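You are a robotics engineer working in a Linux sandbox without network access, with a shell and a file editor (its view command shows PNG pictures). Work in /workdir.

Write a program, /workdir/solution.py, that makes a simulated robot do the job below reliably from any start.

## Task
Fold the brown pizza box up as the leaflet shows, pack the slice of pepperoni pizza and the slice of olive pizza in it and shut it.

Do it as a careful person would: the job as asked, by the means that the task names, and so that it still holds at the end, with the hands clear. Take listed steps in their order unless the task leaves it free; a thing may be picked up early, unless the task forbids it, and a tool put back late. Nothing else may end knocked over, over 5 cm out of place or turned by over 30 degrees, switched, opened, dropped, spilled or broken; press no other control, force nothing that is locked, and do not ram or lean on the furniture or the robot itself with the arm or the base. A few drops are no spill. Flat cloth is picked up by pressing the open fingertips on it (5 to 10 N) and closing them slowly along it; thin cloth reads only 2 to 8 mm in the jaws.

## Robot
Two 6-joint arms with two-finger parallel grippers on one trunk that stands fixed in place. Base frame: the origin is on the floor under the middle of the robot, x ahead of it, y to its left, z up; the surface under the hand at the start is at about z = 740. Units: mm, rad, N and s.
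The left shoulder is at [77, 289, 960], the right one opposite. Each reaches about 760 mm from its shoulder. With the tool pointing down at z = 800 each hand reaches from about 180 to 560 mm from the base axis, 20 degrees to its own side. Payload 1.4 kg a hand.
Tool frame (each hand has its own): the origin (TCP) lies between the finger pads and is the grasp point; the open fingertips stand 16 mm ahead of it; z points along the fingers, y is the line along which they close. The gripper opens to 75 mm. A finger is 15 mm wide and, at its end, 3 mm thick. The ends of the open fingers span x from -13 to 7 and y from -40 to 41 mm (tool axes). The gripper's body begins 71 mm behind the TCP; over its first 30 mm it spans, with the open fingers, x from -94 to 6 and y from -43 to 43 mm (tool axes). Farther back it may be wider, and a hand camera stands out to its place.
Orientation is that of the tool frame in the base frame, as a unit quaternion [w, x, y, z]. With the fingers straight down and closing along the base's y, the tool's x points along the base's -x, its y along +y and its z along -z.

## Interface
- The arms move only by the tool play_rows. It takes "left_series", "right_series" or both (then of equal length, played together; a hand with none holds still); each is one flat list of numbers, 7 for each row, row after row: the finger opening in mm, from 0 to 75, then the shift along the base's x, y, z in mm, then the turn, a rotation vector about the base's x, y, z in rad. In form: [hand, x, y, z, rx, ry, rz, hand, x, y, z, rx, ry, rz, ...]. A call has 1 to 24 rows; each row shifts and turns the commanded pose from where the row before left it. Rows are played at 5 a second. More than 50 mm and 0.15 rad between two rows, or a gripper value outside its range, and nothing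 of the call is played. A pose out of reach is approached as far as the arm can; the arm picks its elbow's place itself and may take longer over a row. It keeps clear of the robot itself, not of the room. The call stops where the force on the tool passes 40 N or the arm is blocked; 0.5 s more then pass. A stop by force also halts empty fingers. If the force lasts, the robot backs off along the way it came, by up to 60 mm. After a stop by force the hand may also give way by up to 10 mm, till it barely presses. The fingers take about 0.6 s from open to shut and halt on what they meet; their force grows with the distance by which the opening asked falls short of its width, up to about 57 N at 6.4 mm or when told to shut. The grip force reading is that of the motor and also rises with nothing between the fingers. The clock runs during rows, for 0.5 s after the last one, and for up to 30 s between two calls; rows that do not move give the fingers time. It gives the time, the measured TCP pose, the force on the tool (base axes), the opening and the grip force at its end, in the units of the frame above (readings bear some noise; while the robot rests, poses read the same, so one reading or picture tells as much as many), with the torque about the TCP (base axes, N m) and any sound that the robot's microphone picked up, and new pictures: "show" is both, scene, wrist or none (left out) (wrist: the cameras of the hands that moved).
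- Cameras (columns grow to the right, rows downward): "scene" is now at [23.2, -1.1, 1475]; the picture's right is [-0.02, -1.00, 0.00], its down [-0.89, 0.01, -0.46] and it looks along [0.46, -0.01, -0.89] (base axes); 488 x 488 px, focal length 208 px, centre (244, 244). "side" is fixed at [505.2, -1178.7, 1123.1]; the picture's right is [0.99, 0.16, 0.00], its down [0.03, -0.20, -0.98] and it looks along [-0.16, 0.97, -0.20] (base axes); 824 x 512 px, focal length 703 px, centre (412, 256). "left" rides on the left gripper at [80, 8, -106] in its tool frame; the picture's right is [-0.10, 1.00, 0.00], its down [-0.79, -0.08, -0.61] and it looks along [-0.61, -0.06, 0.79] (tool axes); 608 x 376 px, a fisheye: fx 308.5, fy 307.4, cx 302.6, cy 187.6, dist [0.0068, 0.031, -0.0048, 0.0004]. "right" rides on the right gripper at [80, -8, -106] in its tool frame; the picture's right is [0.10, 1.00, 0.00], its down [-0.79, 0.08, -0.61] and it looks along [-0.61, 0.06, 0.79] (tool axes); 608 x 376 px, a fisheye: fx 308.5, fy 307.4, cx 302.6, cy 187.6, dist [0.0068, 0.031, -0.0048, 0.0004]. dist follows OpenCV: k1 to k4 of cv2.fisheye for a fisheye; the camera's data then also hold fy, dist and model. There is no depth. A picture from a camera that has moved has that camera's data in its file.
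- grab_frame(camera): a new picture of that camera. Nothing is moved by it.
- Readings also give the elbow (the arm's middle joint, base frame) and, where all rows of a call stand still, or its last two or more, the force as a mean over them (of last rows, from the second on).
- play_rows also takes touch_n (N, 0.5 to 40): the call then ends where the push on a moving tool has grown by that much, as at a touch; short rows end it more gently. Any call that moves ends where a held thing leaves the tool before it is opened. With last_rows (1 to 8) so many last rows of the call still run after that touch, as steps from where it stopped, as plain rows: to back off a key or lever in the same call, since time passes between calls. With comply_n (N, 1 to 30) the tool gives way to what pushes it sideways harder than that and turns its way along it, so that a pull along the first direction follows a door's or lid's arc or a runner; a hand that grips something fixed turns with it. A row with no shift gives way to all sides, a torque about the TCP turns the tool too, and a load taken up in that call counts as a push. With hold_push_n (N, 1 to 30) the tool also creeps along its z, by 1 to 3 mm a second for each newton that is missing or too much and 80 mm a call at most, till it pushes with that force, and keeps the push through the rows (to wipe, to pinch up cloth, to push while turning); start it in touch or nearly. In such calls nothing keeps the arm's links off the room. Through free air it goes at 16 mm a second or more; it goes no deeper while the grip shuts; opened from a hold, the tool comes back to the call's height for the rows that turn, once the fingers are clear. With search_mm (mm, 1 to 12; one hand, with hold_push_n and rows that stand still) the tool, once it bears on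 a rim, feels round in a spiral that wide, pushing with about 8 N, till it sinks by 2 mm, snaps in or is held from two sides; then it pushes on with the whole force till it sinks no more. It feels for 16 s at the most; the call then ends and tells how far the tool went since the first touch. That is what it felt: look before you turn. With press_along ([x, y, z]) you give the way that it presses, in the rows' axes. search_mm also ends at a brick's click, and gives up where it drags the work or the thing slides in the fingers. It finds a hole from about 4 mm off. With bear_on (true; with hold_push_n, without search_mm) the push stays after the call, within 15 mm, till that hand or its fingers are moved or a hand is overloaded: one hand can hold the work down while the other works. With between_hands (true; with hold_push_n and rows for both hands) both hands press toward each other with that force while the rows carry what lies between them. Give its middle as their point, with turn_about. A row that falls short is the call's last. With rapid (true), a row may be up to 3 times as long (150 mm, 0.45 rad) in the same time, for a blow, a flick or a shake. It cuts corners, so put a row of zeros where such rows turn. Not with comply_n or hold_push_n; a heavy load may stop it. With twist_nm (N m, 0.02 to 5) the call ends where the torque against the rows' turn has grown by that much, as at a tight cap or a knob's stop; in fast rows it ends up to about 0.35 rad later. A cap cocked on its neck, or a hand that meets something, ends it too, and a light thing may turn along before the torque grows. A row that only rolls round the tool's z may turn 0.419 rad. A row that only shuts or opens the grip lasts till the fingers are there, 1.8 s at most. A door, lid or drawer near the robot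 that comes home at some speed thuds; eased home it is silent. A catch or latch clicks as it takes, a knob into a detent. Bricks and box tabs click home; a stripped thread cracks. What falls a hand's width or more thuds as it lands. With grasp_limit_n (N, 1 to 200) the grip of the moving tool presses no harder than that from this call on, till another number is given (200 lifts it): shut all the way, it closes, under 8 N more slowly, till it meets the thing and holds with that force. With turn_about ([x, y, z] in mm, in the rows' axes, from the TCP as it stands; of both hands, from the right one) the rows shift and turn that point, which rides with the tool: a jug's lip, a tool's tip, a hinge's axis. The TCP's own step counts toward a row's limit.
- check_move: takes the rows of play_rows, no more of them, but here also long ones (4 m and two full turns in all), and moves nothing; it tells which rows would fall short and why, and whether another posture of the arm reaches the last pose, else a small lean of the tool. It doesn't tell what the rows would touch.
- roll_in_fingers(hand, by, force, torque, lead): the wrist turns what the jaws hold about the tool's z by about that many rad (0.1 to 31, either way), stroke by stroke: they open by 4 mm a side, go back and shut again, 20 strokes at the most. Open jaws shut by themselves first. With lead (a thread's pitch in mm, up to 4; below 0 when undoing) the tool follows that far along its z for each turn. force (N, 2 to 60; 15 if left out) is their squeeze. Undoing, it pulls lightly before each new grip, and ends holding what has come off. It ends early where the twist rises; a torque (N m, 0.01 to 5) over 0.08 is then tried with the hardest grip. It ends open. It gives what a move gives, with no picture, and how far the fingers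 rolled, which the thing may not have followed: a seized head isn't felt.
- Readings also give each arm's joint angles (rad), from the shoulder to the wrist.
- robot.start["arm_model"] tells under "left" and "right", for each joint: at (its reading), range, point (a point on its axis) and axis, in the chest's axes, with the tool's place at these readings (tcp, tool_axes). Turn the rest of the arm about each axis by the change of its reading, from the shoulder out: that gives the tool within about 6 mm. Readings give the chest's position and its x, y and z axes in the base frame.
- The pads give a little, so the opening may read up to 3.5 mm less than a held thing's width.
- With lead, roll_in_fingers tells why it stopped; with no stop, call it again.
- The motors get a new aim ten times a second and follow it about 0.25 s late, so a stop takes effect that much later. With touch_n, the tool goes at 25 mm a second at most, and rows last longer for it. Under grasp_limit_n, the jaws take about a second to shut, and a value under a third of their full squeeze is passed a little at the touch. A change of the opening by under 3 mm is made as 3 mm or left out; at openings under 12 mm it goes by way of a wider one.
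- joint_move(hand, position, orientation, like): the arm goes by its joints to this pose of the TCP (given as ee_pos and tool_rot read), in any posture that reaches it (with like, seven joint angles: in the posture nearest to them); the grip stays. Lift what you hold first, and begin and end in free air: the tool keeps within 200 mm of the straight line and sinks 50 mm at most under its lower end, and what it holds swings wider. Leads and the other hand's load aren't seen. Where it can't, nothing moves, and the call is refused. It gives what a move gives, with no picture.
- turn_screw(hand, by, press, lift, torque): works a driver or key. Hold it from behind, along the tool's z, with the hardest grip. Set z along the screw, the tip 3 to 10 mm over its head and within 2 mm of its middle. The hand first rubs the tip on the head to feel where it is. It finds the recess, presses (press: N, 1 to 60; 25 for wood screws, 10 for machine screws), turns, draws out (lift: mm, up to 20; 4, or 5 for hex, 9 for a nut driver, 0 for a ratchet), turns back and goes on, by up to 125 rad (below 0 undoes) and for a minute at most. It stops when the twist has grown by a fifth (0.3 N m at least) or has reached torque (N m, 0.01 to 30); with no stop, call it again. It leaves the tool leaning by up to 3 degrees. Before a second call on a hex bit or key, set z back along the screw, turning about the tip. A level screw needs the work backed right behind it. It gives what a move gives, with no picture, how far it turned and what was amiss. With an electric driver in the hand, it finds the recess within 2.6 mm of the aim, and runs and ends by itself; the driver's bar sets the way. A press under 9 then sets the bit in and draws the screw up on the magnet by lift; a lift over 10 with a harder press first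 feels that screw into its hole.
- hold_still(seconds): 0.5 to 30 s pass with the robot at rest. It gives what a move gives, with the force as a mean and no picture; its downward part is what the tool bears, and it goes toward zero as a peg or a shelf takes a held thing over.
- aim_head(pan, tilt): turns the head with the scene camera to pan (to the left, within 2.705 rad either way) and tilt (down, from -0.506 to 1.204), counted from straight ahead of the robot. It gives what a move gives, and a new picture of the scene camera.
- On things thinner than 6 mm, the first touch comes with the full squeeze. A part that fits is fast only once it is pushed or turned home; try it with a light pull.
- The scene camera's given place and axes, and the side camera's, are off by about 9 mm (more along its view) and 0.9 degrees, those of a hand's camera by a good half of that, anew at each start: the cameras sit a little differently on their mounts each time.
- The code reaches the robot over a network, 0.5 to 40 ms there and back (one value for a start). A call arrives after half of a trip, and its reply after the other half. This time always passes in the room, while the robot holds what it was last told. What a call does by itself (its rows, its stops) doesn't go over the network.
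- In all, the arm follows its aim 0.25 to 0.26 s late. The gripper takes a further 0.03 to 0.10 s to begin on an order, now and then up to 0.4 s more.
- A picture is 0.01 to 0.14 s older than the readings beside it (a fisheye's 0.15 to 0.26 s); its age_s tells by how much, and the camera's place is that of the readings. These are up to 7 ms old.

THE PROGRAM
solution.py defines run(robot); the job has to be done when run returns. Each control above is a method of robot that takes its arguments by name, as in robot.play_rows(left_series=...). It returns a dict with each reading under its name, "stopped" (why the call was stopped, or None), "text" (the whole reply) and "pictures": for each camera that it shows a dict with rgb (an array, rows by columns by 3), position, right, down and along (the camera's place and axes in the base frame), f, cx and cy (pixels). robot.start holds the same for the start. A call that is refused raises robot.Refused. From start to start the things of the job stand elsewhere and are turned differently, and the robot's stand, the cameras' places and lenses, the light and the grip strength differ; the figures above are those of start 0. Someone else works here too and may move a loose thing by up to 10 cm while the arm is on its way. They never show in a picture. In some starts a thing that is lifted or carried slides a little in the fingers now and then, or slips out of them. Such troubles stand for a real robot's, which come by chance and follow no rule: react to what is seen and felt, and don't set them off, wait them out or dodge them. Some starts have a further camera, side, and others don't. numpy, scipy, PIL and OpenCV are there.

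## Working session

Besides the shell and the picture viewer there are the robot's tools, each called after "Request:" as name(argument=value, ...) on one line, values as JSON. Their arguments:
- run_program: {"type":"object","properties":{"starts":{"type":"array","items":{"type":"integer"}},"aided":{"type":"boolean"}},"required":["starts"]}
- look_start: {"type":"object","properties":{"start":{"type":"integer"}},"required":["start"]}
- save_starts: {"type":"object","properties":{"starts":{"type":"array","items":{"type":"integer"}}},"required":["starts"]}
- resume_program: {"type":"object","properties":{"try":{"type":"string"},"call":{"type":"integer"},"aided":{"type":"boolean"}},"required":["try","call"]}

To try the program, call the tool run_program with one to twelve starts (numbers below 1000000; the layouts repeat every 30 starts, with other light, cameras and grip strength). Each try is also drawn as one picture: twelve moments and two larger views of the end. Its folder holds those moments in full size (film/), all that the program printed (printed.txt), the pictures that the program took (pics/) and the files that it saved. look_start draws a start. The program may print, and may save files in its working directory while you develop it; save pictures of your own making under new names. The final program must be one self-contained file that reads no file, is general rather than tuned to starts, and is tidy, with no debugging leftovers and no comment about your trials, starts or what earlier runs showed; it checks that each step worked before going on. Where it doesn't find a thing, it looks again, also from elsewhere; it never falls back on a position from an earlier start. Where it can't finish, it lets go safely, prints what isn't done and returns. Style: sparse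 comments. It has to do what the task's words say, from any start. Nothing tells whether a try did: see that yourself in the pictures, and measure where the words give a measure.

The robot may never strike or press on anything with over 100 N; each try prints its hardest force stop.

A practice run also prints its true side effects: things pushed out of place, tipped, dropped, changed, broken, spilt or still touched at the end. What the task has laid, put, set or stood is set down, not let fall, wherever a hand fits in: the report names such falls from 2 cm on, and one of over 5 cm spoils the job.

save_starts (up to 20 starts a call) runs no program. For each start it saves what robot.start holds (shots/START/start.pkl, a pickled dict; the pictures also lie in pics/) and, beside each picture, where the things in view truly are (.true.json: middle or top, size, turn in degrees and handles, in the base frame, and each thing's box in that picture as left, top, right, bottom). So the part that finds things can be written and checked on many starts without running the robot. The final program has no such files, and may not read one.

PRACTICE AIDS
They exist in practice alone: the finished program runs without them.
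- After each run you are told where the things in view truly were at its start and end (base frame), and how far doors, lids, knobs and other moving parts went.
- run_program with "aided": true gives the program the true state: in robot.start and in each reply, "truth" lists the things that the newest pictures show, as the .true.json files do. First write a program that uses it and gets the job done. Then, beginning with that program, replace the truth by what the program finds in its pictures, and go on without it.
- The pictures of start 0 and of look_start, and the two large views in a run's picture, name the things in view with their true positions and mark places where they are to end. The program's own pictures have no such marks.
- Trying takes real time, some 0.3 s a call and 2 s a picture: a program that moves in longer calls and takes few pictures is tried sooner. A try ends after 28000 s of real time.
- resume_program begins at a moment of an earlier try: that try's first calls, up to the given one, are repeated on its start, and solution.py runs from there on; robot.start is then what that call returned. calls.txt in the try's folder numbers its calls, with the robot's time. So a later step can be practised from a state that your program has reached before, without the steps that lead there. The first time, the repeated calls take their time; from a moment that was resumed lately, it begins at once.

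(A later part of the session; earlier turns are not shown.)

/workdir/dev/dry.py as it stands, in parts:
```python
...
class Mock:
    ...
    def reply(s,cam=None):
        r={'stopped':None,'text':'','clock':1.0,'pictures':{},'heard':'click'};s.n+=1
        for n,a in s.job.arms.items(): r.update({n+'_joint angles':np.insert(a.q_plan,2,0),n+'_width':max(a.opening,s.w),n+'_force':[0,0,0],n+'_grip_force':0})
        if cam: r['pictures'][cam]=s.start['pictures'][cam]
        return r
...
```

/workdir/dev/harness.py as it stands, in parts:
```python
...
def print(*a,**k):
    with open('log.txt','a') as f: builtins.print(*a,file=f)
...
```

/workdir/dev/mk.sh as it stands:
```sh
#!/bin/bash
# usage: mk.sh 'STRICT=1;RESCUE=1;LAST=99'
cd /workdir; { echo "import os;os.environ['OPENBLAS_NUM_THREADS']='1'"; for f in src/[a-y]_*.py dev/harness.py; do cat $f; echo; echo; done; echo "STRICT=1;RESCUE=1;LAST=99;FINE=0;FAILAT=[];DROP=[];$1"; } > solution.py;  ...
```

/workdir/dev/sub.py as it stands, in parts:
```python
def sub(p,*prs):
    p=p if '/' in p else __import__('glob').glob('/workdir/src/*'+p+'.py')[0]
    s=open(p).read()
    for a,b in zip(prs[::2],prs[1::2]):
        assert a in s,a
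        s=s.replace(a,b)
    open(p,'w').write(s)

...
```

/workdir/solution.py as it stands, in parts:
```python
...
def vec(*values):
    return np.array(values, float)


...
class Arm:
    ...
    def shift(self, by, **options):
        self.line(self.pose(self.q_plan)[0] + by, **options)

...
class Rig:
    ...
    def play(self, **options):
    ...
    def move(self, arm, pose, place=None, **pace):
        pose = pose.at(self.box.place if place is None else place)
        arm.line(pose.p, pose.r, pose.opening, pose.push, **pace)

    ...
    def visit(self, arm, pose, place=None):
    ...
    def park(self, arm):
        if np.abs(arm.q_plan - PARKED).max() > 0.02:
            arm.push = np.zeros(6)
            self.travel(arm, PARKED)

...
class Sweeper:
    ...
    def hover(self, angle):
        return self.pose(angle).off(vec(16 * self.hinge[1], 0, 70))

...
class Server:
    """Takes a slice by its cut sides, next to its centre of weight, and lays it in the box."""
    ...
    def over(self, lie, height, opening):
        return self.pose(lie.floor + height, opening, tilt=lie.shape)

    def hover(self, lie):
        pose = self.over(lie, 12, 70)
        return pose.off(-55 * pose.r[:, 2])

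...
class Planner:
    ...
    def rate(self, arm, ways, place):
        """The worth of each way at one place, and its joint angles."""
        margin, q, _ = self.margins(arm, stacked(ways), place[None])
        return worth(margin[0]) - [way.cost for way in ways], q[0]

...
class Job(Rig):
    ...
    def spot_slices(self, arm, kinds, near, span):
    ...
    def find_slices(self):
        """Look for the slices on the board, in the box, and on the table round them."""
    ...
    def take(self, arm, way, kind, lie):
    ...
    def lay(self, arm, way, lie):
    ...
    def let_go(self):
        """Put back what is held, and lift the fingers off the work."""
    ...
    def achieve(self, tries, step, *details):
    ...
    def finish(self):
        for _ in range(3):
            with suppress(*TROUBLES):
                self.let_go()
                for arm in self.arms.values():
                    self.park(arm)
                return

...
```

```bash
cd /workdir && cat src/b_arm.py; cat dev/sub.py; cat dev/final.sh; cat dev/sum.sh
```

```text
LINK_MASS = vec(1.47, 0.98, 0.47, 0.40, 0.75)
STIFFNESS = vec(80, 80, 80, 10, 10, 10) * 1e3
JOINT_MARGIN = vec(0.1, 0.1, 0.1, 0.08, 0.1, 0.06)
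HOME = vec(0.4, 0.7, 1.5, 0.9, 1.57, 0.0)


class Arm:
    """One arm: its error model, its planned rows, and the pose that it was last told."""

    # Joint offsets, joint gains, backlash, shift of the base, shift and turn of the camera.
    MEAN = np.r_[np.zeros(12), vec(-3, -1, 0, -1, 0, -1.5) / 1e3, np.zeros(9)]
    SPREAD = np.r_[vec(20, 25, 25, 45, 45, 50) / 1e3, np.full(6, 0.01), np.full(6, 0.0012),
                   2, 2, 4, np.full(3, 6.0), np.full(3, 0.009)]

    def __init__(self, start, side):
        self.side, self.sign = side, 1 if side == "left" else -1
        self.chain = Chain(start, side)
        self.errors = self.MEAN.copy()
        self.read(start)
        self.told, self.adrift = self.chain.pose(self.q), False
        self.q_told, self.q_plan = self.q.copy(), self.q.copy()
        self.drift, self.trail, self.rows = np.zeros(6), np.zeros((2, 6)), []
        self.opening, self.push, self.aside, self.load = 75.0, np.zeros(6), np.zeros(3), None
        view = View(start["pictures"][side], side)
        w, x, y, z = start[side + "_tool_rot"]
        r = Rotation.from_quat([x, y, z, w]).as_matrix()
        self.mount = r.T @ (view.p - start[side + "_ee_pos"]) - TIP * Z, r.T @ view.r

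    def read(self, reply):
        self.q = np.array(reply[self.side + "_joint angles"])[JOINTS]
        self.width, self.force = reply[self.side + "_width"], reply[self.side + "_force"]

    def true_joints(self, q, errors):
        return q + errors[:6] + errors[6:12] * (q - HOME) + errors[12:18] * self.drift

    def pose(self, q=None, errors=None):
        errors = self.errors if errors is None else errors
        p, r = self.chain.pose(self.true_joints(self.q if q is None else q, errors))
        return p + errors[18:21], r

    def lag(self):
        return self.pose(self.q_plan)[0] - self.pose()[0]

    def balls(self, q, opening=None):
        opening = self.opening if opening is None else opening
        return self.chain.balls(self.true_joints(q, self.errors), opening) + self.errors[18:21]

    def camera(self, q=None, errors=None):
        errors = self.errors if errors is None else errors
        p, r = self.pose(q, errors)
        return p + r @ (self.mount[0] + errors[21:24]), r @ rot_exp(errors[24:]) @ self.mount[1]

    def solve(self, p, r):
        """Joint readings for stacked true poses, and the room (rad) to the nearest limit."""
        e, chain = self.errors, self.chain
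        q, spare = chain.solve(p - e[18:21], r)
        q = (q - self.true_joints(np.zeros(6), e)) / (1 + e[6:12])
        room = np.minimum(q - chain.low, chain.high - q) - JOINT_MARGIN
        return q, np.minimum(room.min(-1), (spare - 6) / 100)

    def dead_band(self, q):
        """How far each joint trails its aim through friction."""
        p, r, points, axes = self.chain.frames(q)
        centres = np.vstack([(points[1:4] + points[2:5]) / 2, points[5], p + r @ vec(-35, 0, -100)])
        load = abs(LINK_MASS @ cross(centres - points[1], 9.81e-3 * Z) @ axes[1])
        return vec(5, 3 + 2.1 * load, 15, 13, 10, 9) / 1e3

    def lead(self, q):
        band = self.dead_band(q) + np.where(self.drift > 0, *self.trail)
        return self.drift * band + self.chain.torques(q, self.push) / STIFFNESS

    def last_aim(self):
        return self.rows[-1][0] if self.rows else self.q_told

    def add_aim(self, aim):
        aim = np.clip(aim, self.chain.low + 0.03, self.chain.high - 0.03)
        last = self.last_aim()
        (p0, r0), (p1, r1) = self.chain.pose(last), self.chain.pose(aim)
        count = int(max(norm(p1 - p0) / 45, norm(rot_log(r1 @ r0.T)) / 0.135)) + 1
        self.rows += [(last + (aim - last) * (i + 1) / count, self.opening) for i in range(count)]

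    def add(self, q):
        self.drift = np.clip(self.drift + (q - self.q_plan) / 0.002, -1, 1)
        self.q_plan = q
        self.add_aim(q + self.lead(q))

    def line(self, p=None, r=None, opening=None, push=None, step=30.0, rows=1):
        """Plan a straight move of the fingertips; push is the force to press with at its end."""
        p0, r0 = self.pose(self.q_plan)
        p, r = p0 if p is None else p, r0 if r is None else r
        spin = rot_log(r @ r0.T)
        pushes = self.push, self.push if push is None else np.r_[push, 0, 0, 0][:6]
        openings = self.opening, self.opening if opening is None else opening
        harder = norm(pushes[1][:3]) - norm(pushes[0][:3])
        count = int(np.ceil(max(rows, norm(p - p0) / step, norm(spin) / 0.11, harder / 3)))
        for t in np.arange(1, count + 1) / count:
            self.push = pushes[0] + (pushes[1] - pushes[0]) * t
            self.opening = openings[0] + (openings[1] - openings[0]) * t
            q, room = self.solve(p0 + (p - p0) * t, rot_exp(spin * t) @ r0)
            if room < -0.25:
                raise Failed(f"a pose is out of the {self.side} arm's reach")
            self.add(q)

    def shift(self, by, **options):
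        self.line(self.pose(self.q_plan)[0] + by, **options)

    def withdraw(self, distance, opening=None):
        """Stop pressing, open, and draw the fingers back along themselves."""
        self.line(push=np.zeros(3), rows=2)
        if opening is not None:
            self.grip(opening)
        self.shift(-distance * self.pose(self.q_plan)[1][:, 2], step=15)

    def retreat(self):
        """Let go and draw back as far as the arm can, along the fingers and then upward."""
        with suppress(Failed):
            self.withdraw(30, min(75, self.width + 25) if self.width > 1.5 else None)
        with suppress(Failed):
            self.shift(45 * Z, step=15)

    def grip(self, opening, rows=3):
        self.opening = opening
        self.wait(rows)

    def wait(self, rows):
        self.rows += [(self.last_aim(), self.opening)] * rows

    def trim(self):
        """Learn from what the joints still lack, and plan a row that takes it up."""
        error, band = self.q_plan - self.q, self.dead_band(self.q)
        self.trail += np.array([self.drift > 0.9, self.drift < -0.9]) * error * self.drift
        self.trail = np.clip(self.trail, -0.4 * band, 0.6 * band)
        self.drift = np.where(np.abs(error) > 0.003, np.sign(error), self.drift)
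        self.add_aim(self.q_plan + self.lead(self.q_plan))

    def series(self, count):
        self.wait(max(0, count - len(self.rows)))
        values = []
        for self.q_told, opening in self.rows[:count]:
            p, r = self.chain.pose(self.q_told)
            p = p + self.aside
            shift = p - TIP * r[:, 2] - self.told[0] + TIP * self.told[1][:, 2]
            values += [np.clip(opening, 0, 75), *shift, *rot_log(r @ self.told[1].T)]
            self.told = p, r
        del self.rows[:count]
        return [float(v) for v in values]

    def resume(self, rows):
        """Go on with these rows from where a stop has left the arm."""
        aim, opening = rows[0]
        self.rows = [(q, opening) for q in np.linspace(self.q_told, aim, 9)[1:]] + rows[1:]

    def forget_plan(self):
        self.rows, self.push, self.drift, self.aside = [], np.zeros(6), np.zeros(6), np.zeros(3)
        self.q_plan = self.q.copy()
def sub(p,*prs):
    p=p if '/' in p else __import__('glob').glob('/workdir/src/*'+p+'.py')[0]
    s=open(p).read()
    for a,b in zip(prs[::2],prs[1::2]):
        assert a in s,a
        s=s.replace(a,b)
    open(p,'w').write(s)

def between(p,a,b,new):
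    p=__import__('glob').glob('/workdir/src/*'+p+'.py')[0];s=open(p).read();i=s.index(a);j=s.index(b,i);open(p,'w').write(s[:i]+new+s[j:])
#!/bin/bash
cd /workdir; python3 - <<'P'
import glob
open('solution.py','w').write('\n\n\n'.join(open(f).read().strip('\n') for f in sorted(glob.glob('src/[a-z]_*.py')))+'\n')
P
python3 -c "import solution"; wc solution.py
#!/bin/bash
for r in /workdir/runs/$1*; do echo "== $(basename $r) $(grep '^STEP' $r/log.txt | awk '{printf "%s:%s ", $2, $4}')"; grep '^!\|^END\|^FINAL' $r/log.txt | sed 's/<run_path>.//; s/(the readings are.*\[/[/; s/(the readings are.*//; s/; the commanded pose.*//; s/the force on the tool passed its limit/F/; s/stopped in row/row/; s/.achieve:[0-9]*., //' | grep -v "^! [0-9]* row.*held thing\|heard click" | cut -c1-${2:-130} | awk -v n=${3:-12} '{a[NR]=$0} END{for(i=1;i<=NR;i++) if(i<=n-2||i>NR-2) print a[i]}'; done
```

```bash
cd /workdir && python3 - <<'P'
import sys; sys.path.insert(0,'dev')
from sub import sub
sub('arm','''        self.width, self.force = reply[self.side + "_width"], reply[self.side + "_force"]
''','''        self.width, self.force, self.squeeze = (
            reply[f"{self.side}_{name}"] for name in ("width", "force", "grip_force"))
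''')
sub('job','''        self.nip(arm)
        if arm.width < 20:''','''        for force in (2.4, 3.1, 3.8):
            self.nip(arm, force)
            if arm.squeeze > 2.7:
                break
        if arm.width < 20:''')
P
cat > exp/n6.py <<'P'
def exp(job):
    job.achieve(4,job.survey)
    lies=job.find_slices();arm=job.right;job.park(job.left);trace=[]
    real=job.nip
    def nip(a,force=2.4):
        real(a,force);trace.append(f'{force}:{a.width:.1f}/{a.squeeze:.1f}')
    job.nip=nip
    for kind,lie in lies.items():
        for i in range(N):
            del trace[:]
            ways=Server.ways(lie);marks=job.planner.rate(arm,ways,lie.place)[0]
            if marks.max()<-14: print('T',kind,'out of reach');break
            way=Server(*ways[marks.argmax()].grip)
            try:
                job.visit(arm,way.hover(lie),lie.place)
                lie=job.spot_slices(arm,[kind],lie.place,100).get(kind)
                if lie is None: print('T',kind,'lost');break
                job.slices[kind]=lie
                job.take(arm,way,kind,lie);y0=way.p[1]
                job.move(arm,way.over(lie,30,0),lie.place,step=14)
                for d in (-40,80,-80,40): arm.shift(vec(0,d,0),step=40)
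                job.play();t=job.robot.T.get(f'slice of {kind} pizza',{});trace.append(f'y{y0:.0f} end {arm.width:.1f}/{arm.squeeze:.1f} t{t.get("tilt")}')
                job.lay(arm,way,lie);job.play()
            except Failed as e:
                trace.append('FAIL '+str(e)[:22]);job.let_go()
            print('T',kind[0],*way.grip,*trace)
    job.finish()
P
dev/mk.sh "STRICT=0;RESCUE=0;N=6
$(cat exp/n6.py)"; tail -32 solution.py | head -8
```

```text
        if not STRICT: job.finish()
    spy.grab_frame(camera='scene');print('FINAL',' '.join(f'{short(h)}={v:.0f}' for h,v in {**spy.A,**spy.live}.items()))


STRICT=1;RESCUE=1;LAST=99;FINE=0;FAILAT=[];DROP=[];STRICT=0;RESCUE=0;N=6
def exp(job):
    job.achieve(4,job.survey)
    lies=job.find_slices();arm=job.right;job.park(job.left);trace=[]
```

Request:
run_program(starts=[253,254,257,264,267,272,274,275], aided=true)

```text
start 253: the program ran to its end; ended at 501 s after 323 calls; force stops 0; side effects: none; picture: runs/125_start253/film.png
truly, at the start (base frame, mm): brown pizza box middle [407.0, 174.0, 741.0], turned 21.0 degrees; slice of pepperoni pizza middle [371.0, -225.0, 761.0], turned -85.0 degrees; brown pizza box inside top [406.0, 176.0, 743.0], turned 21.0 degrees; slice of olive pizza middle [342.0, -122.0, 761.0], turned 97.0 degrees; wooden serving board middle [357.0, -174.0, 746.0], turned 15.0 degrees; brown pizza box left side middle [304.0, 134.0, 741.0], turned to 0.0 degrees (shut 90.0, open 0.0); brown pizza box left front ear middle [347.0, 25.0, 741.0], turned to -0.0 degrees (shut 90.0, open 0.0); brown pizza box left back ear middle [262.0, 241.0, 741.0], turned to 0.0 degrees (shut 90.0, open 0.0); brown pizza box inner wall middle [469.0, 16.0, 741.0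], turned to 0.0 degrees (shut 90.0, open 0.0); brown pizza box back wall middle [364.0, 282.0, 741.0], turned to -0.0 degrees (shut 90.0, open 0.0); brown pizza box front wall middle [449.0, 67.0, 741.0], turned to -0.0 degrees (shut 90.0, open 0.0); brown pizza box wall top middle [459.0, 41.0, 741.0], turned to -0.0 degrees (shut 90.0, open 0.0); brown pizza box right side middle [510.0, 215.0, 741.0], turned to 0.0 degrees (shut 90.0, open 0.0); brown pizza box left lid wing middle [229.0, 351.0, 741.0], turned to 0.0 degrees (shut 90.0, open 0.0); brown pizza box right back ear middle [467.0, 322.0, 741.0], turned to 0.0 degrees (shut 90.0, open 0.0); brown pizza box lid middle [324.0, 385.0, 741.0], turned to 0.0 degrees (shut 90.0, open 0.0)
truly, at the end (base frame, mm): brown pizza box middle [407.0, 174.0, 741.0], turned 21.0 degrees; slice of pepperoni pizza middle [366.0, -231.0, 761.0], turned -87.0 degrees; brown pizza box inside top [406.0, 176.0, 743.0], turned 21.0 degrees; slice of olive pizza middle [332.0, -122.0, 761.0], turned 98.0 degrees; brown pizza box lid flap middle [285.0, 483.0, 741.0], turned to 0.0 degrees (shut 90.0, open 0.0); brown pizza box left lid wing middle [229.0, 351.0, 741.0], turned to 0.0 degrees (shut 90.0, open 0.0); brown pizza box lid middle [324.0, 385.0, 741.0], turned to 0.0 degrees (shut 90.0, open 0.0); brown pizza box right lid wing middle [416.0, 425.0, 741.0], turned to 0.0 degrees (shut 90.0, open 0.0); brown pizza box back wall middle [364.0, 282.0, 741.0], turned to -0.0 degrees (shut 90.0, open 0.0); brown pizza box left back ear middle [262.0, 241.0, 741.0], turned to 0.0 degrees (shut 90.0, open 0.0); brown pizza box right back ear middle [467.0, 322.0, 741.0], turned to 0.0 degrees (shut 90.0, open 0.0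); wooden serving board middle [357.0, -174.0, 746.0], turned 15.0 degrees; brown pizza box left side middle [304.0, 134.0, 741.0], turned to 0.0 degrees (shut 90.0, open 0.0)
truly, parts that move: brown pizza box left side turns from 90 (shut) to 0 (open) degrees: 0 at the start, 0 to 0 on the way, 0 at the end; brown pizza box left front ear turns from 90 (shut) to 0 (open) degrees: -0 at the start, -0 to -0 on the way, -0 at the end; brown pizza box left back ear turns from 90 (shut) to 0 (open) degrees: 0 at the start, 0 to 0 on the way, 0 at the end; brown pizza box inner wall turns from 90 (shut) to 0 (open) degrees: 0 at the start, 0 to 0 on the way, 0 at the end; brown pizza box back wall turns from 90 (shut) to 0 (open) degrees: -0 at the start, -0 to -0 on the way, -0 at the end; brown pizza box front wall turns from 90 (shut) to 0 (open) degrees: -0 at the start, -0 to -0 on the way, -0 at the end; brown pizza box wall top turns from 90 (shut) to 0 (open) degrees: -0 at the start, -0 to -0 on the way, -0 at the end; brown pizza box right side turns from 90 (shut) to 0 (open) degrees: 0 at the start, 0 to 0 on the way, 0 at the end

start 254: the program ran to its end; ended at 513 s after 337 calls; force stops 0; side effects: none; picture: runs/125_start254/film.png
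truly, at the start (base frame, mm): brown pizza box middle [345.0, 243.0, 741.0], turned -6.0 degrees; slice of pepperoni pizza middle [351.0, -73.0, 761.0], turned 98.0 degrees; brown pizza box inside top [345.0, 245.0, 743.0], turned -6.0 degrees; slice of olive pizza middle [384.0, -175.0, 761.0], turned -80.0 degrees; brown pizza box right side middle [455.0, 232.0, 741.0], turned to 0.0 degrees (shut 90.0, open 0.0); brown pizza box front wall middle [334.0, 128.0, 741.0], turned to -0.0 degrees (shut 90.0, open 0.0); brown pizza box left side middle [235.0, 254.0, 741.0], turned to 0.0 degrees (shut 90.0, open 0.0); brown pizza box back wall middle [357.0, 358.0, 741.0], turned to -0.0 degrees (shut 90.0, open 0.0); wooden serving board middle [367.0, -124.0, 746.0], turned -162.0 degrees; brown pizza box inner wall middle [328.0, 74.0, 741.0], turned to 0.0 degrees (shut 90.0, open 0.0); brown pizza box wall top middle [331.0, 101.0, 741.0], turned to -0.0 degrees (shut 90.0, open 0.0); brown pizza box right back ear middle [467.0, 346.0, 741.0], turned to 0.0 degrees (shut 90.0, open 0.0); brown pizza box right front ear middle [443.0, 115.0, 741.0], turned to -0.0 degrees (shut 90.0, open 0.0); brown pizza box left back ear middle [247.0, 369.0, 741.0], turned to 0.0 degrees (shut 90.0, open 0.0); brown pizza box left front ear middle [223.0, 137.0, 741.0], turned to -0.0 degrees (shut 90.0, open 0.0); brown pizza box lid middle [368.0, 468.0, 741.0], turned to 0.0 degrees (shut 90.0, open 0.0)
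truly, at the end (base frame, mm): brown pizza box middle [345.0, 243.0, 741.0], turned -6.0 degrees; slice of pepperoni pizza middle [361.0, -58.0, 761.0], turned 98.0 degrees; brown pizza box inside top [345.0, 245.0, 743.0], turned -6.0 degrees; slice of olive pizza middle [387.0, -175.0, 761.0], turned -80.0 degrees; brown pizza box left lid wing middle [268.0, 482.0, 741.0], turned to 0.0 degrees (shut 90.0, open 0.0); brown pizza box left back ear middle [247.0, 369.0, 741.0], turned to 0.0 degrees (shut 90.0, open 0.0); brown pizza box lid middle [368.0, 468.0, 741.0], turned to 0.0 degrees (shut 90.0, open 0.0); brown pizza box back wall middle [357.0, 358.0, 741.0], turned to -0.0 degrees (shut 90.0, open 0.0); brown pizza box lid flap middle [379.0, 574.0, 741.0], turned to 0.0 degrees (shut 90.0, open 0.0); brown pizza box left side middle [235.0, 254.0, 741.0], turned to 0.0 degrees (shut 90.0, open 0.0); brown pizza box right lid wing middle [469.0, 461.0, 741.0], turned to 0.0 degrees (shut 90.0, open 0.0); brown pizza box right back ear middle [467.0, 346.0, 741.0], turned to 0.0 degrees (shut 90.0, open 0.0); brown pizza box right side middle [455.0, 232.0, 741.0], turned to 0.0 degrees (shut 90.0, open 0.0); brown pizza box left front ear middle [223.0, 137.0, 741.0], turned to -0.0 degrees (shut 90.0, open 0.0); brown pizza box front wall middle [334.0, 128.0, 741.0], turned to -0.0 degrees (shut 90.0, open 0.0)
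truly, parts that move: brown pizza box right side turns from 90 (shut) to 0 (open) degrees: 0 at the start, 0 to 0 on the way, 0 at the end; brown pizza box front wall turns from 90 (shut) to 0 (open) degrees: -0 at the start, -0 to -0 on the way, -0 at the end; brown pizza box left side turns from 90 (shut) to 0 (open) degrees: 0 at the start, 0 to 0 on the way, 0 at the end; brown pizza box back wall turns from 90 (shut) to 0 (open) degrees: -0 at the start, -0 to -0 on the way, -0 at the end; brown pizza box inner wall turns from 90 (shut) to 0 (open) degrees: 0 at the start, 0 to 0 on the way, 0 at the end; brown pizza box wall top turns from 90 (shut) to 0 (open) degrees: -0 at the start, -0 to -0 on the way, -0 at the end; brown pizza box right back ear turns from 90 (shut) to 0 (open) degrees: 0 at the start, 0 to 0 on the way, 0 at the end; brown pizza box right front ear turns from 90 (shut) to 0 (open) degrees: -0 at the start, -0 to -0 on the way, -0 at the end

start 257: the program ran to its end; ended at 514 s after 341 calls; force stops 0; side effects: none; picture: runs/125_start257/film.png
truly, at the start (base frame, mm): brown pizza box middle [309.0, 186.0, 741.0], turned -5.0 degrees; slice of pepperoni pizza middle [401.0, -115.0, 761.0], turned 65.0 degrees; brown pizza box inside top [309.0, 188.0, 743.0], turned -5.0 degrees; slice of olive pizza middle [374.0, -219.0, 761.0], turned -113.0 degrees; brown pizza box right side middle [419.0, 176.0, 741.0], turned to 0.0 degrees (shut 90.0, open 0.0); brown pizza box front wall middle [299.0, 71.0, 741.0], turned to -0.0 degrees (shut 90.0, open 0.0); brown pizza box back wall middle [319.0, 301.0, 741.0], turned to -0.0 degrees (shut 90.0, open 0.0); brown pizza box right front ear middle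 [409.0, 60.0, 741.0], turned to -0.0 degrees (shut 90.0, open 0.0); brown pizza box right back ear middle [429.0, 291.0, 741.0], turned to 0.0 degrees (shut 90.0, open 0.0); brown pizza box wall top middle [297.0, 43.0, 741.0], turned to -0.0 degrees (shut 90.0, open 0.0); brown pizza box left side middle [199.0, 196.0, 741.0], turned to 0.0 degrees (shut 90.0, open 0.0); brown pizza box inner wall middle [294.0, 17.0, 741.0], turned to 0.0 degrees (shut 90.0, open 0.0); brown pizza box left front ear middle [189.0, 79.0, 741.0], turned to -0.0 degrees (shut 90.0, open 0.0); brown pizza box left back ear middle [209.0, 310.0, 741.0], turned to 0.0 degrees (shut 90.0, open 0.0); brown pizza box lid middle [329.0, 411.0, 741.0], turned to 0.0 degrees (shut 90.0, open 0.0); brown pizza box right lid wing middle [429.0, 406.0, 741.0], turned to 0.0 degrees (shut 90.0, open 0.0)
truly, at the end (base frame, mm): brown pizza box middle [309.0, 186.0, 741.0], turned -5.0 degrees; slice of pepperoni pizza middle [409.0, -107.0, 761.0], turned 63.0 degrees; brown pizza box inside top [309.0, 188.0, 743.0], turned -5.0 degrees; slice of olive pizza middle [389.0, -202.0, 761.0], turned -114.0 degrees; brown pizza box left lid wing middle [229.0, 423.0, 741.0], turned to 0.0 degrees (shut 90.0, open 0.0); brown pizza box lid flap middle [338.0, 517.0, 741.0], turned to 0.0 degrees (shut 90.0, open 0.0); brown pizza box lid middle [329.0, 411.0, 741.0], turned to 0.0 degrees (shut 90.0, open 0.0); brown pizza box left back ear middle [209.0, 310.0, 741.0], turned to 0.0 degrees (shut 90.0, open 0.0); brown pizza box back wall middle [319.0, 301.0, 741.0], turned to -0.0 degrees (shut 90.0, open 0.0); brown pizza box right lid wing middle [429.0, 406.0, 741.0], turned to 0.0 degrees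 (shut 90.0, open 0.0); brown pizza box right back ear middle [429.0, 291.0, 741.0], turned to 0.0 degrees (shut 90.0, open 0.0); brown pizza box left side middle [199.0, 196.0, 741.0], turned to 0.0 degrees (shut 90.0, open 0.0); wooden serving board middle [388.0, -167.0, 746.0], turned 165.0 degrees; brown pizza box right side middle [419.0, 176.0, 741.0], turned to 0.0 degrees (shut 90.0, open 0.0)
truly, parts that move: brown pizza box right side turns from 90 (shut) to 0 (open) degrees: 0 at the start, 0 to 0 on the way, 0 at the end; brown pizza box front wall turns from 90 (shut) to 0 (open) degrees: -0 at the start, -0 to -0 on the way, -0 at the end; brown pizza box back wall turns from 90 (shut) to 0 (open) degrees: -0 at the start, -0 to -0 on the way, -0 at the end; brown pizza box right front ear turns from 90 (shut) to 0 (open) degrees: -0 at the start, -0 to -0 on the way, -0 at the end; brown pizza box right back ear turns from 90 (shut) to 0 (open) degrees: 0 at the start, 0 to 0 on the way, 0 at the end; brown pizza box wall top turns from 90 (shut) to 0 (open) degrees: -0 at the start, -0 to -0 on the way, -0 at the end; brown pizza box left side turns from 90 (shut) to 0 (open) degrees: 0 at the start, 0 to 0 on the way, 0 at the end; brown pizza box inner wall turns from 90 (shut) to 0 (open) degrees: 0 at the start, 0 to 0 on the way, 0 at the end

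start 264: the program ran to its end; ended at 534 s after 360 calls; force stops 0; side effects: none; picture: runs/125_start264/film.png
truly, at the start (base frame, mm): brown pizza box middle [340.0, 199.0, 741.0], turned 7.0 degrees; slice of pepperoni pizza middle [507.0, -149.0, 761.0], turned -82.0 degrees; brown pizza box inside top [339.0, 201.0, 743.0], turned 7.0 degrees; slice of olive pizza middle [472.0, -48.0, 761.0], turned 100.0 degrees; brown pizza box right side middle [449.0, 213.0, 741.0], turned to 0.0 degrees (shut 90.0, open 0.0); brown pizza box front wall middle [353.0, 85.0, 741.0], turned to -0.0 degrees (shut 90.0, open 0.0); brown pizza box left side middle [230.0, 186.0, 741.0], turned to 0.0 degrees (shut 90.0, open 0.0); brown pizza box back wall middle [326.0, 314.0, 741.0], turned to -0.0 degrees (shut 90.0, open 0.0); brown pizza box wall top middle [357.0, 57.0, 741.0], turned to -0.0 degrees (shut 90.0, open 0.0); brown pizza box right front ear middle [463.0, 96.0, 741.0], turned to -0.0 degrees (shut 90.0, open 0.0); brown pizza box left front ear middle [244.0, 70.0, 741.0], turned to -0.0 degrees (shut 90.0, open 0.0); brown pizza box right back ear middle [436.0, 327.0, 741.0], turned to 0.0 degrees (shut 90.0, open 0.0); brown pizza box inner wall middle [360.0, 31.0, 741.0], turned to 0.0 degrees (shut 90.0, open 0.0); brown pizza box left back ear middle [216.0, 301.0, 741.0], turned to 0.0 degrees (shut 90.0, open 0.0); brown pizza box lid middle [313.0, 424.0, 741.0], turned to 0.0 degrees (shut 90.0, open 0.0); brown pizza box right lid wing middle [412.0, 439.0, 741.0], turned to 0.0 degrees (shut 90.0, open 0.0)
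truly, at the end (base frame, mm): brown pizza box middle [340.0, 199.0, 741.0], turned 7.0 degrees; slice of pepperoni pizza middle [514.0, -138.0, 761.0], turned -81.0 degrees; brown pizza box inside top [339.0, 201.0, 743.0], turned 7.0 degrees; slice of olive pizza middle [455.0, -53.0, 761.0], turned 97.0 degrees; brown pizza box left lid wing middle [212.0, 415.0, 741.0], turned to 0.0 degrees (shut 90.0, open 0.0); brown pizza box lid flap middle [300.0, 529.0, 741.0], turned to 0.0 degrees (shut 90.0, open 0.0); brown pizza box lid middle [313.0, 424.0, 741.0], turned to 0.0 degrees (shut 90.0, open 0.0); brown pizza box left back ear middle [216.0, 301.0, 741.0], turned to 0.0 degrees (shut 90.0, open 0.0); brown pizza box right lid wing middle [412.0, 439.0, 741.0], turned to 0.0 degrees (shut 90.0, open 0.0); brown pizza box back wall middle [326.0, 314.0, 741.0], turned to -0.0 degrees (shut 90.0, open 0.0); brown pizza box right back ear middle [436.0, 327.0, 741.0], turned to 0.0 degrees (shut 90.0, open 0.0); brown pizza box left side middle [230.0, 186.0, 741.0], turned to 0.0 degrees (shut 90.0, open 0.0); brown pizza box right side middle [449.0, 213.0, 741.0], turned to 0.0 degrees (shut 90.0, open 0.0)
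truly, parts that move: brown pizza box right side turns from 90 (shut) to 0 (open) degrees: 0 at the start, 0 to 0 on the way, 0 at the end; brown pizza box front wall turns from 90 (shut) to 0 (open) degrees: -0 at the start, -0 to -0 on the way, -0 at the end; brown pizza box left side turns from 90 (shut) to 0 (open) degrees: 0 at the start, 0 to 0 on the way, 0 at the end; brown pizza box back wall turns from 90 (shut) to 0 (open) degrees: -0 at the start, -0 to -0 on the way, -0 at the end; brown pizza box wall top turns from 90 (shut) to 0 (open) degrees: -0 at the start, -0 to -0 on the way, -0 at the end; brown pizza box right front ear turns from 90 (shut) to 0 (open) degrees: -0 at the start, -0 to -0 on the way, -0 at the end; brown pizza box left front ear turns from 90 (shut) to 0 (open) degrees: -0 at the start, -0 to -0 on the way, -0 at the end; brown pizza box right back ear turns from 90 (shut) to 0 (open) degrees: 0 at the start, 0 to 0 on the way, 0 at the end

start 267: the program ran to its end; ended at 325 s after 199 calls; force stops 0; side effects: none; picture: runs/125_start267/film.png
truly, at the start (base frame, mm): brown pizza box middle [375.0, 116.0, 741.0], turned 14.0 degrees; slice of pepperoni pizza middle [649.0, -202.0, 761.0], turned 0.0 degrees; brown pizza box inside top [375.0, 118.0, 743.0], turned 14.0 degrees; slice of olive pizza middle [544.0, -220.0, 761.0], turned -178.0 degrees; brown pizza box left side middle [268.0, 90.0, 741.0], turned to 0.0 degrees (shut 90.0, open 0.0); brown pizza box left back ear middle [241.0, 202.0, 741.0], turned to 0.0 degrees (shut 90.0, open 0.0); brown pizza box left front ear middle [295.0, -24.0, 741.0], turned to -0.0 degrees (shut 90.0, open 0.0); brown pizza box back wall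 middle [348.0, 229.0, 741.0], turned to -0.0 degrees (shut 90.0, open 0.0); brown pizza box front wall middle [402.0, 4.0, 741.0], turned to -0.0 degrees (shut 90.0, open 0.0); brown pizza box wall top middle [409.0, -23.0, 741.0], turned to -0.0 degrees (shut 90.0, open 0.0); brown pizza box right side middle [483.0, 142.0, 741.0], turned to 0.0 degrees (shut 90.0, open 0.0); brown pizza box inner wall middle [415.0, -49.0, 741.0], turned to 0.0 degrees (shut 90.0, open 0.0); brown pizza box right back ear middle [455.0, 254.0, 741.0], turned to 0.0 degrees (shut 90.0, open 0.0); brown pizza box right front ear middle [510.0, 28.0, 741.0], turned to -0.0 degrees (shut 90.0, open 0.0); brown pizza box left lid wing middle [223.0, 315.0, 741.0], turned to 0.0 degrees (shut 90.0, open 0.0); brown pizza box lid middle [322.0, 336.0, 741.0], turned to 0.0 degrees (shut 90.0, open 0.0)
truly, at the end (base frame, mm): brown pizza box middle [375.0, 116.0, 741.0], turned 14.0 degrees; slice of pepperoni pizza middle [649.0, -201.0, 761.0], turned 0.0 degrees; brown pizza box inside top [375.0, 118.0, 743.0], turned 14.0 degrees; slice of olive pizza middle [546.0, -217.0, 761.0], turned 179.0 degrees; brown pizza box lid flap middle [297.0, 439.0, 741.0], turned to 0.0 degrees (shut 90.0, open 0.0); brown pizza box left lid wing middle [223.0, 315.0, 741.0], turned to 0.0 degrees (shut 90.0, open 0.0); brown pizza box lid middle [322.0, 336.0, 741.0], turned to 0.0 degrees (shut 90.0, open 0.0); brown pizza box right lid wing middle [419.0, 363.0, 741.0], turned to 0.0 degrees (shut 90.0, open 0.0); brown pizza box back wall middle [348.0, 229.0, 741.0], turned to -0.0 degrees (shut 90.0, open 0.0); brown pizza box left back ear middle [241.0, 202.0, 741.0], turned to 0.0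 degrees (shut 90.0, open 0.0); brown pizza box right back ear middle [455.0, 254.0, 741.0], turned to 0.0 degrees (shut 90.0, open 0.0)
truly, parts that move: brown pizza box left side turns from 90 (shut) to 0 (open) degrees: 0 at the start, 0 to 0 on the way, 0 at the end; brown pizza box left back ear turns from 90 (shut) to 0 (open) degrees: 0 at the start, 0 to 0 on the way, 0 at the end; brown pizza box left front ear turns from 90 (shut) to 0 (open) degrees: -0 at the start, -0 to -0 on the way, -0 at the end; brown pizza box back wall turns from 90 (shut) to 0 (open) degrees: -0 at the start, -0 to -0 on the way, -0 at the end; brown pizza box front wall turns from 90 (shut) to 0 (open) degrees: -0 at the start, -0 to -0 on the way, -0 at the end; brown pizza box wall top turns from 90 (shut) to 0 (open) degrees: -0 at the start, -0 to -0 on the way, -0 at the end; brown pizza box right side turns from 90 (shut) to 0 (open) degrees: 0 at the start, 0 to 0 on the way, 0 at the end; brown pizza box inner wall turns from 90 (shut) to 0 (open) degrees: 0 at the start, 0 to 0 on the way, 0 at the end

start 272: the program ran to its end; ended at 325 s after 193 calls; force stops 0; side effects: none; picture: runs/125_start272/film.png
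truly, at the start (base frame, mm): brown pizza box middle [449.0, 195.0, 741.0], turned 1.0 degrees; slice of pepperoni pizza middle [573.0, -222.0, 761.0], turned -144.0 degrees; brown pizza box inside top [449.0, 196.0, 743.0], turned 1.0 degrees; slice of olive pizza middle [647.0, -144.0, 761.0], turned 38.0 degrees; brown pizza box left lid wing middle [344.0, 422.0, 741.0], turned to 0.0 degrees (shut 90.0, open 0.0); brown pizza box lid flap middle [442.0, 527.0, 741.0], turned to 0.0 degrees (shut 90.0, open 0.0); brown pizza box lid middle [444.0, 421.0, 741.0], turned to 0.0 degrees (shut 90.0, open 0.0); brown pizza box left back ear middle [336.0, 308.0, 741.0], turned to 0.0 degrees (shut 90.0, open 0.0); brown pizza box right lid wing middle [545.0, 426.0, 741.0], turned to 0.0 degrees (shut 90.0, open 0.0); brown pizza box back wall middle [447.0, 310.0, 741.0], turned to -0.0 degrees (shut 90.0, open 0.0); brown pizza box right back ear middle [557.0, 312.0, 741.0], turned to 0.0 degrees (shut 90.0, open 0.0); brown pizza box left side middle [338.0, 192.0, 741.0], turned to 0.0 degrees (shut 90.0, open 0.0)
truly, at the end (base frame, mm): brown pizza box middle [449.0, 195.0, 741.0], turned 1.0 degrees; slice of pepperoni pizza middle [596.0, -217.0, 761.0], turned -144.0 degrees; brown pizza box inside top [449.0, 196.0, 743.0], turned 1.0 degrees; slice of olive pizza middle [647.0, -144.0, 761.0], turned 38.0 degrees; brown pizza box left lid wing middle [344.0, 422.0, 741.0], turned to 0.0 degrees (shut 90.0, open 0.0); brown pizza box left back ear middle [336.0, 308.0, 741.0], turned to 0.0 degrees (shut 90.0, open 0.0); brown pizza box lid flap middle [442.0, 527.0, 741.0], turned to 0.0 degrees (shut 90.0, open 0.0); brown pizza box lid middle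 [444.0, 421.0, 741.0], turned to 0.0 degrees (shut 90.0, open 0.0); brown pizza box back wall middle [447.0, 310.0, 741.0], turned to -0.0 degrees (shut 90.0, open 0.0); brown pizza box left side middle [338.0, 192.0, 741.0], turned to 0.0 degrees (shut 90.0, open 0.0); brown pizza box right lid wing middle [545.0, 426.0, 741.0], turned to 0.0 degrees (shut 90.0, open 0.0); brown pizza box right back ear middle [557.0, 312.0, 741.0], turned to 0.0 degrees (shut 90.0, open 0.0)
truly, parts that move: brown pizza box left lid wing turns from 90 (shut) to 0 (open) degrees: 0 at the start, 0 to 0 on the way, 0 at the end; brown pizza box lid flap turns from 90 (shut) to 0 (open) degrees: 0 at the start, 0 to 0 on the way, 0 at the end; brown pizza box lid turns from 90 (shut) to 0 (open) degrees: 0 at the start, 0 to 0 on the way, 0 at the end; brown pizza box left back ear turns from 90 (shut) to 0 (open) degrees: 0 at the start, 0 to 0 on the way, 0 at the end; brown pizza box right lid wing turns from 90 (shut) to 0 (open) degrees: 0 at the start, 0 to 0 on the way, 0 at the end; brown pizza box back wall turns from 90 (shut) to 0 (open) degrees: -0 at the start, -0 to -0 on the way, -0 at the end; brown pizza box right back ear turns from 90 (shut) to 0 (open) degrees: 0 at the start, 0 to 0 on the way, 0 at the end; brown pizza box left side turns from 90 (shut) to 0 (open) degrees: 0 at the start, 0 to 0 on the way, 0 at the end

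start 274: the program ran to its end; ended at 489 s after 310 calls; force stops 0; side effects: none; picture: runs/125_start274/film.png
truly, at the start (base frame, mm): brown pizza box middle [374.0, 93.0, 741.0], turned -25.0 degrees; slice of pepperoni pizza middle [311.0, -330.0, 761.0], turned -107.0 degrees; brown pizza box inside top [375.0, 95.0, 743.0], turned -25.0 degrees; slice of olive pizza middle [323.0, -224.0, 761.0], turned 75.0 degrees; wooden serving board middle [317.0, -277.0, 746.0], turned -7.0 degrees; brown pizza box left side middle [274.0, 141.0, 741.0], turned to 0.0 degrees (shut 90.0, open 0.0); brown pizza box front wall middle [324.0, -11.0, 741.0], turned to -0.0 degrees (shut 90.0, open 0.0); brown pizza box left front ear middle [224.0, 35.0, 741.0], turned to -0.0 degrees (shut 90.0, open 0.0); brown pizza box wall top middle [312.0, -36.0, 741.0], turned to -0.0 degrees (shut 90.0, open 0.0); brown pizza box inner wall middle [301.0, -60.0, 741.0], turned to 0.0 degrees (shut 90.0, open 0.0); brown pizza box right side middle [474.0, 46.0, 741.0], turned to 0.0 degrees (shut 90.0, open 0.0); brown pizza box back wall middle [424.0, 198.0, 741.0], turned to -0.0 degrees (shut 90.0, open 0.0); brown pizza box left back ear middle [324.0, 245.0, 741.0], turned to 0.0 degrees (shut 90.0, open 0.0); brown pizza box right front ear middle [423.0, -60.0, 741.0], turned to -0.0 degrees (shut 90.0, open 0.0); brown pizza box right back ear middle [523.0, 150.0, 741.0], turned to 0.0 degrees (shut 90.0, open 0.0); brown pizza box lid middle [471.0, 298.0, 741.0], turned to 0.0 degrees (shut 90.0, open 0.0)
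truly, at the end (base frame, mm): brown pizza box middle [374.0, 93.0, 741.0], turned -25.0 degrees; slice of pepperoni pizza middle [341.0, -331.0, 761.0], turned -108.0 degrees; brown pizza box inside top [375.0, 95.0, 743.0], turned -25.0 degrees; slice of olive pizza middle [329.0, -252.0, 761.0], turned 77.0 degrees; brown pizza box left lid wing middle [382.0, 344.0, 741.0], turned to 0.0 degrees (shut 90.0, open 0.0); wooden serving board middle [317.0, -277.0, 746.0], turned -7.0 degrees; brown pizza box left back ear middle [324.0, 245.0, 741.0], turned to 0.0 degrees (shut 90.0, open 0.0); brown pizza box lid flap middle [517.0, 393.0, 741.0], turned to 0.0 degrees (shut 90.0, open 0.0); brown pizza box lid middle [471.0, 298.0, 741.0], turned to 0.0 degrees (shut 90.0, open 0.0); brown pizza box back wall middle [424.0, 198.0, 741.0], turned to -0.0 degrees (shut 90.0, open 0.0); brown pizza box left side middle [274.0, 141.0, 741.0], turned to 0.0 degrees (shut 90.0, open 0.0)
truly, parts that move: brown pizza box left side turns from 90 (shut) to 0 (open) degrees: 0 at the start, 0 to 0 on the way, 0 at the end; brown pizza box front wall turns from 90 (shut) to 0 (open) degrees: -0 at the start, -0 to -0 on the way, -0 at the end; brown pizza box left front ear turns from 90 (shut) to 0 (open) degrees: -0 at the start, -0 to -0 on the way, -0 at the end; brown pizza box wall top turns from 90 (shut) to 0 (open) degrees: -0 at the start, -0 to -0 on the way, -0 at the end; brown pizza box inner wall turns from 90 (shut) to 0 (open) degrees: 0 at the start, 0 to 0 on the way, 0 at the end; brown pizza box right side turns from 90 (shut) to 0 (open) degrees: 0 at the start, 0 to 0 on the way, 0 at the end; brown pizza box back wall turns from 90 (shut) to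 0 (open) degrees: -0 at the start, -0 to -0 on the way, -0 at the end; brown pizza box left back ear turns from 90 (shut) to 0 (open) degrees: 0 at the start, 0 to 0 on the way, 0 at the end

start 275: the program ran to its end; ended at 480 s after 299 calls; force stops 0; side effects: none; picture: runs/125_start275/film.png
truly, at the start (base frame, mm): brown pizza box middle [442.0, 63.0, 741.0], turned -17.0 degrees; slice of pepperoni pizza middle [369.0, -365.0, 761.0], turned -105.0 degrees; brown pizza box inside top [443.0, 64.0, 743.0], turned -17.0 degrees; slice of olive pizza middle [377.0, -258.0, 761.0], turned 77.0 degrees; brown pizza box left lid wing middle [413.0, 312.0, 741.0], turned to 0.0 degrees (shut 90.0, open 0.0); wooden serving board middle [373.0, -312.0, 746.0], turned -5.0 degrees; brown pizza box left back ear middle [371.0, 205.0, 741.0], turned to 0.0 degrees (shut 90.0, open 0.0); brown pizza box lid flap middle [540.0, 380.0, 741.0], turned to 0.0 degrees (shut 90.0, open 0.0); brown pizza box lid middle [509.0, 279.0, 741.0], turned to 0.0 degrees (shut 90.0, open 0.0); brown pizza box inner wall middle [393.0, -100.0, 741.0], turned to 0.0 degrees (shut 90.0, open 0.0); brown pizza box wall top middle [400.0, -74.0, 741.0], turned to -0.0 degrees (shut 90.0, open 0.0); brown pizza box front wall middle [409.0, -48.0, 741.0], turned to -0.0 degrees (shut 90.0, open 0.0); brown pizza box back wall middle [476.0, 173.0, 741.0], turned to -0.0 degrees (shut 90.0, open 0.0); brown pizza box left front ear middle [302.0, -17.0, 741.0], turned to -0.0 degrees (shut 90.0, open 0.0); brown pizza box left side middle [337.0, 95.0, 741.0], turned to 0.0 degrees (shut 90.0, open 0.0); brown pizza box right front ear middle [514.0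, -82.0, 741.0], turned to -0.0 degrees (shut 90.0, open 0.0)
truly, at the end (base frame, mm): brown pizza box middle [442.0, 63.0, 741.0], turned -17.0 degrees; slice of pepperoni pizza middle [389.0, -373.0, 761.0], turned -104.0 degrees; brown pizza box inside top [443.0, 64.0, 743.0], turned -17.0 degrees; slice of olive pizza middle [376.0, -251.0, 761.0], turned 81.0 degrees; wooden serving board middle [373.0, -311.0, 746.0], turned -5.0 degrees; brown pizza box left lid wing middle [413.0, 312.0, 741.0], turned to 0.0 degrees (shut 90.0, open 0.0); brown pizza box left back ear middle [371.0, 205.0, 741.0], turned to 0.0 degrees (shut 90.0, open 0.0); brown pizza box lid flap middle [540.0, 380.0, 741.0], turned to 0.0 degrees (shut 90.0, open 0.0); brown pizza box lid middle [509.0, 279.0, 741.0], turned to 0.0 degrees (shut 90.0, open 0.0)
truly, parts that move: brown pizza box left lid wing turns from 90 (shut) to 0 (open) degrees: 0 at the start, 0 to 0 on the way, 0 at the end; brown pizza box left back ear turns from 90 (shut) to 0 (open) degrees: 0 at the start, 0 to 0 on the way, 0 at the end; brown pizza box lid flap turns from 90 (shut) to 0 (open) degrees: 0 at the start, 0 to 0 on the way, 0 at the end; brown pizza box lid turns from 90 (shut) to 0 (open) degrees: 0 at the start, 0 to 0 on the way, 0 at the end; brown pizza box inner wall turns from 90 (shut) to 0 (open) degrees: 0 at the start, 0 to 0 on the way, 0 at the end; brown pizza box wall top turns from 90 (shut) to 0 (open) degrees: -0 at the start, -0 to -0 on the way, -0 at the end; brown pizza box front wall turns from 90 (shut) to 0 (open) degrees: -0 at the start, -0 to -0 on the way, -0 at the end; brown pizza box back wall turns from 90 (shut) to 0 (open) degrees: -0 at the start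, -0 to -0 on the way, -0 at the end
```

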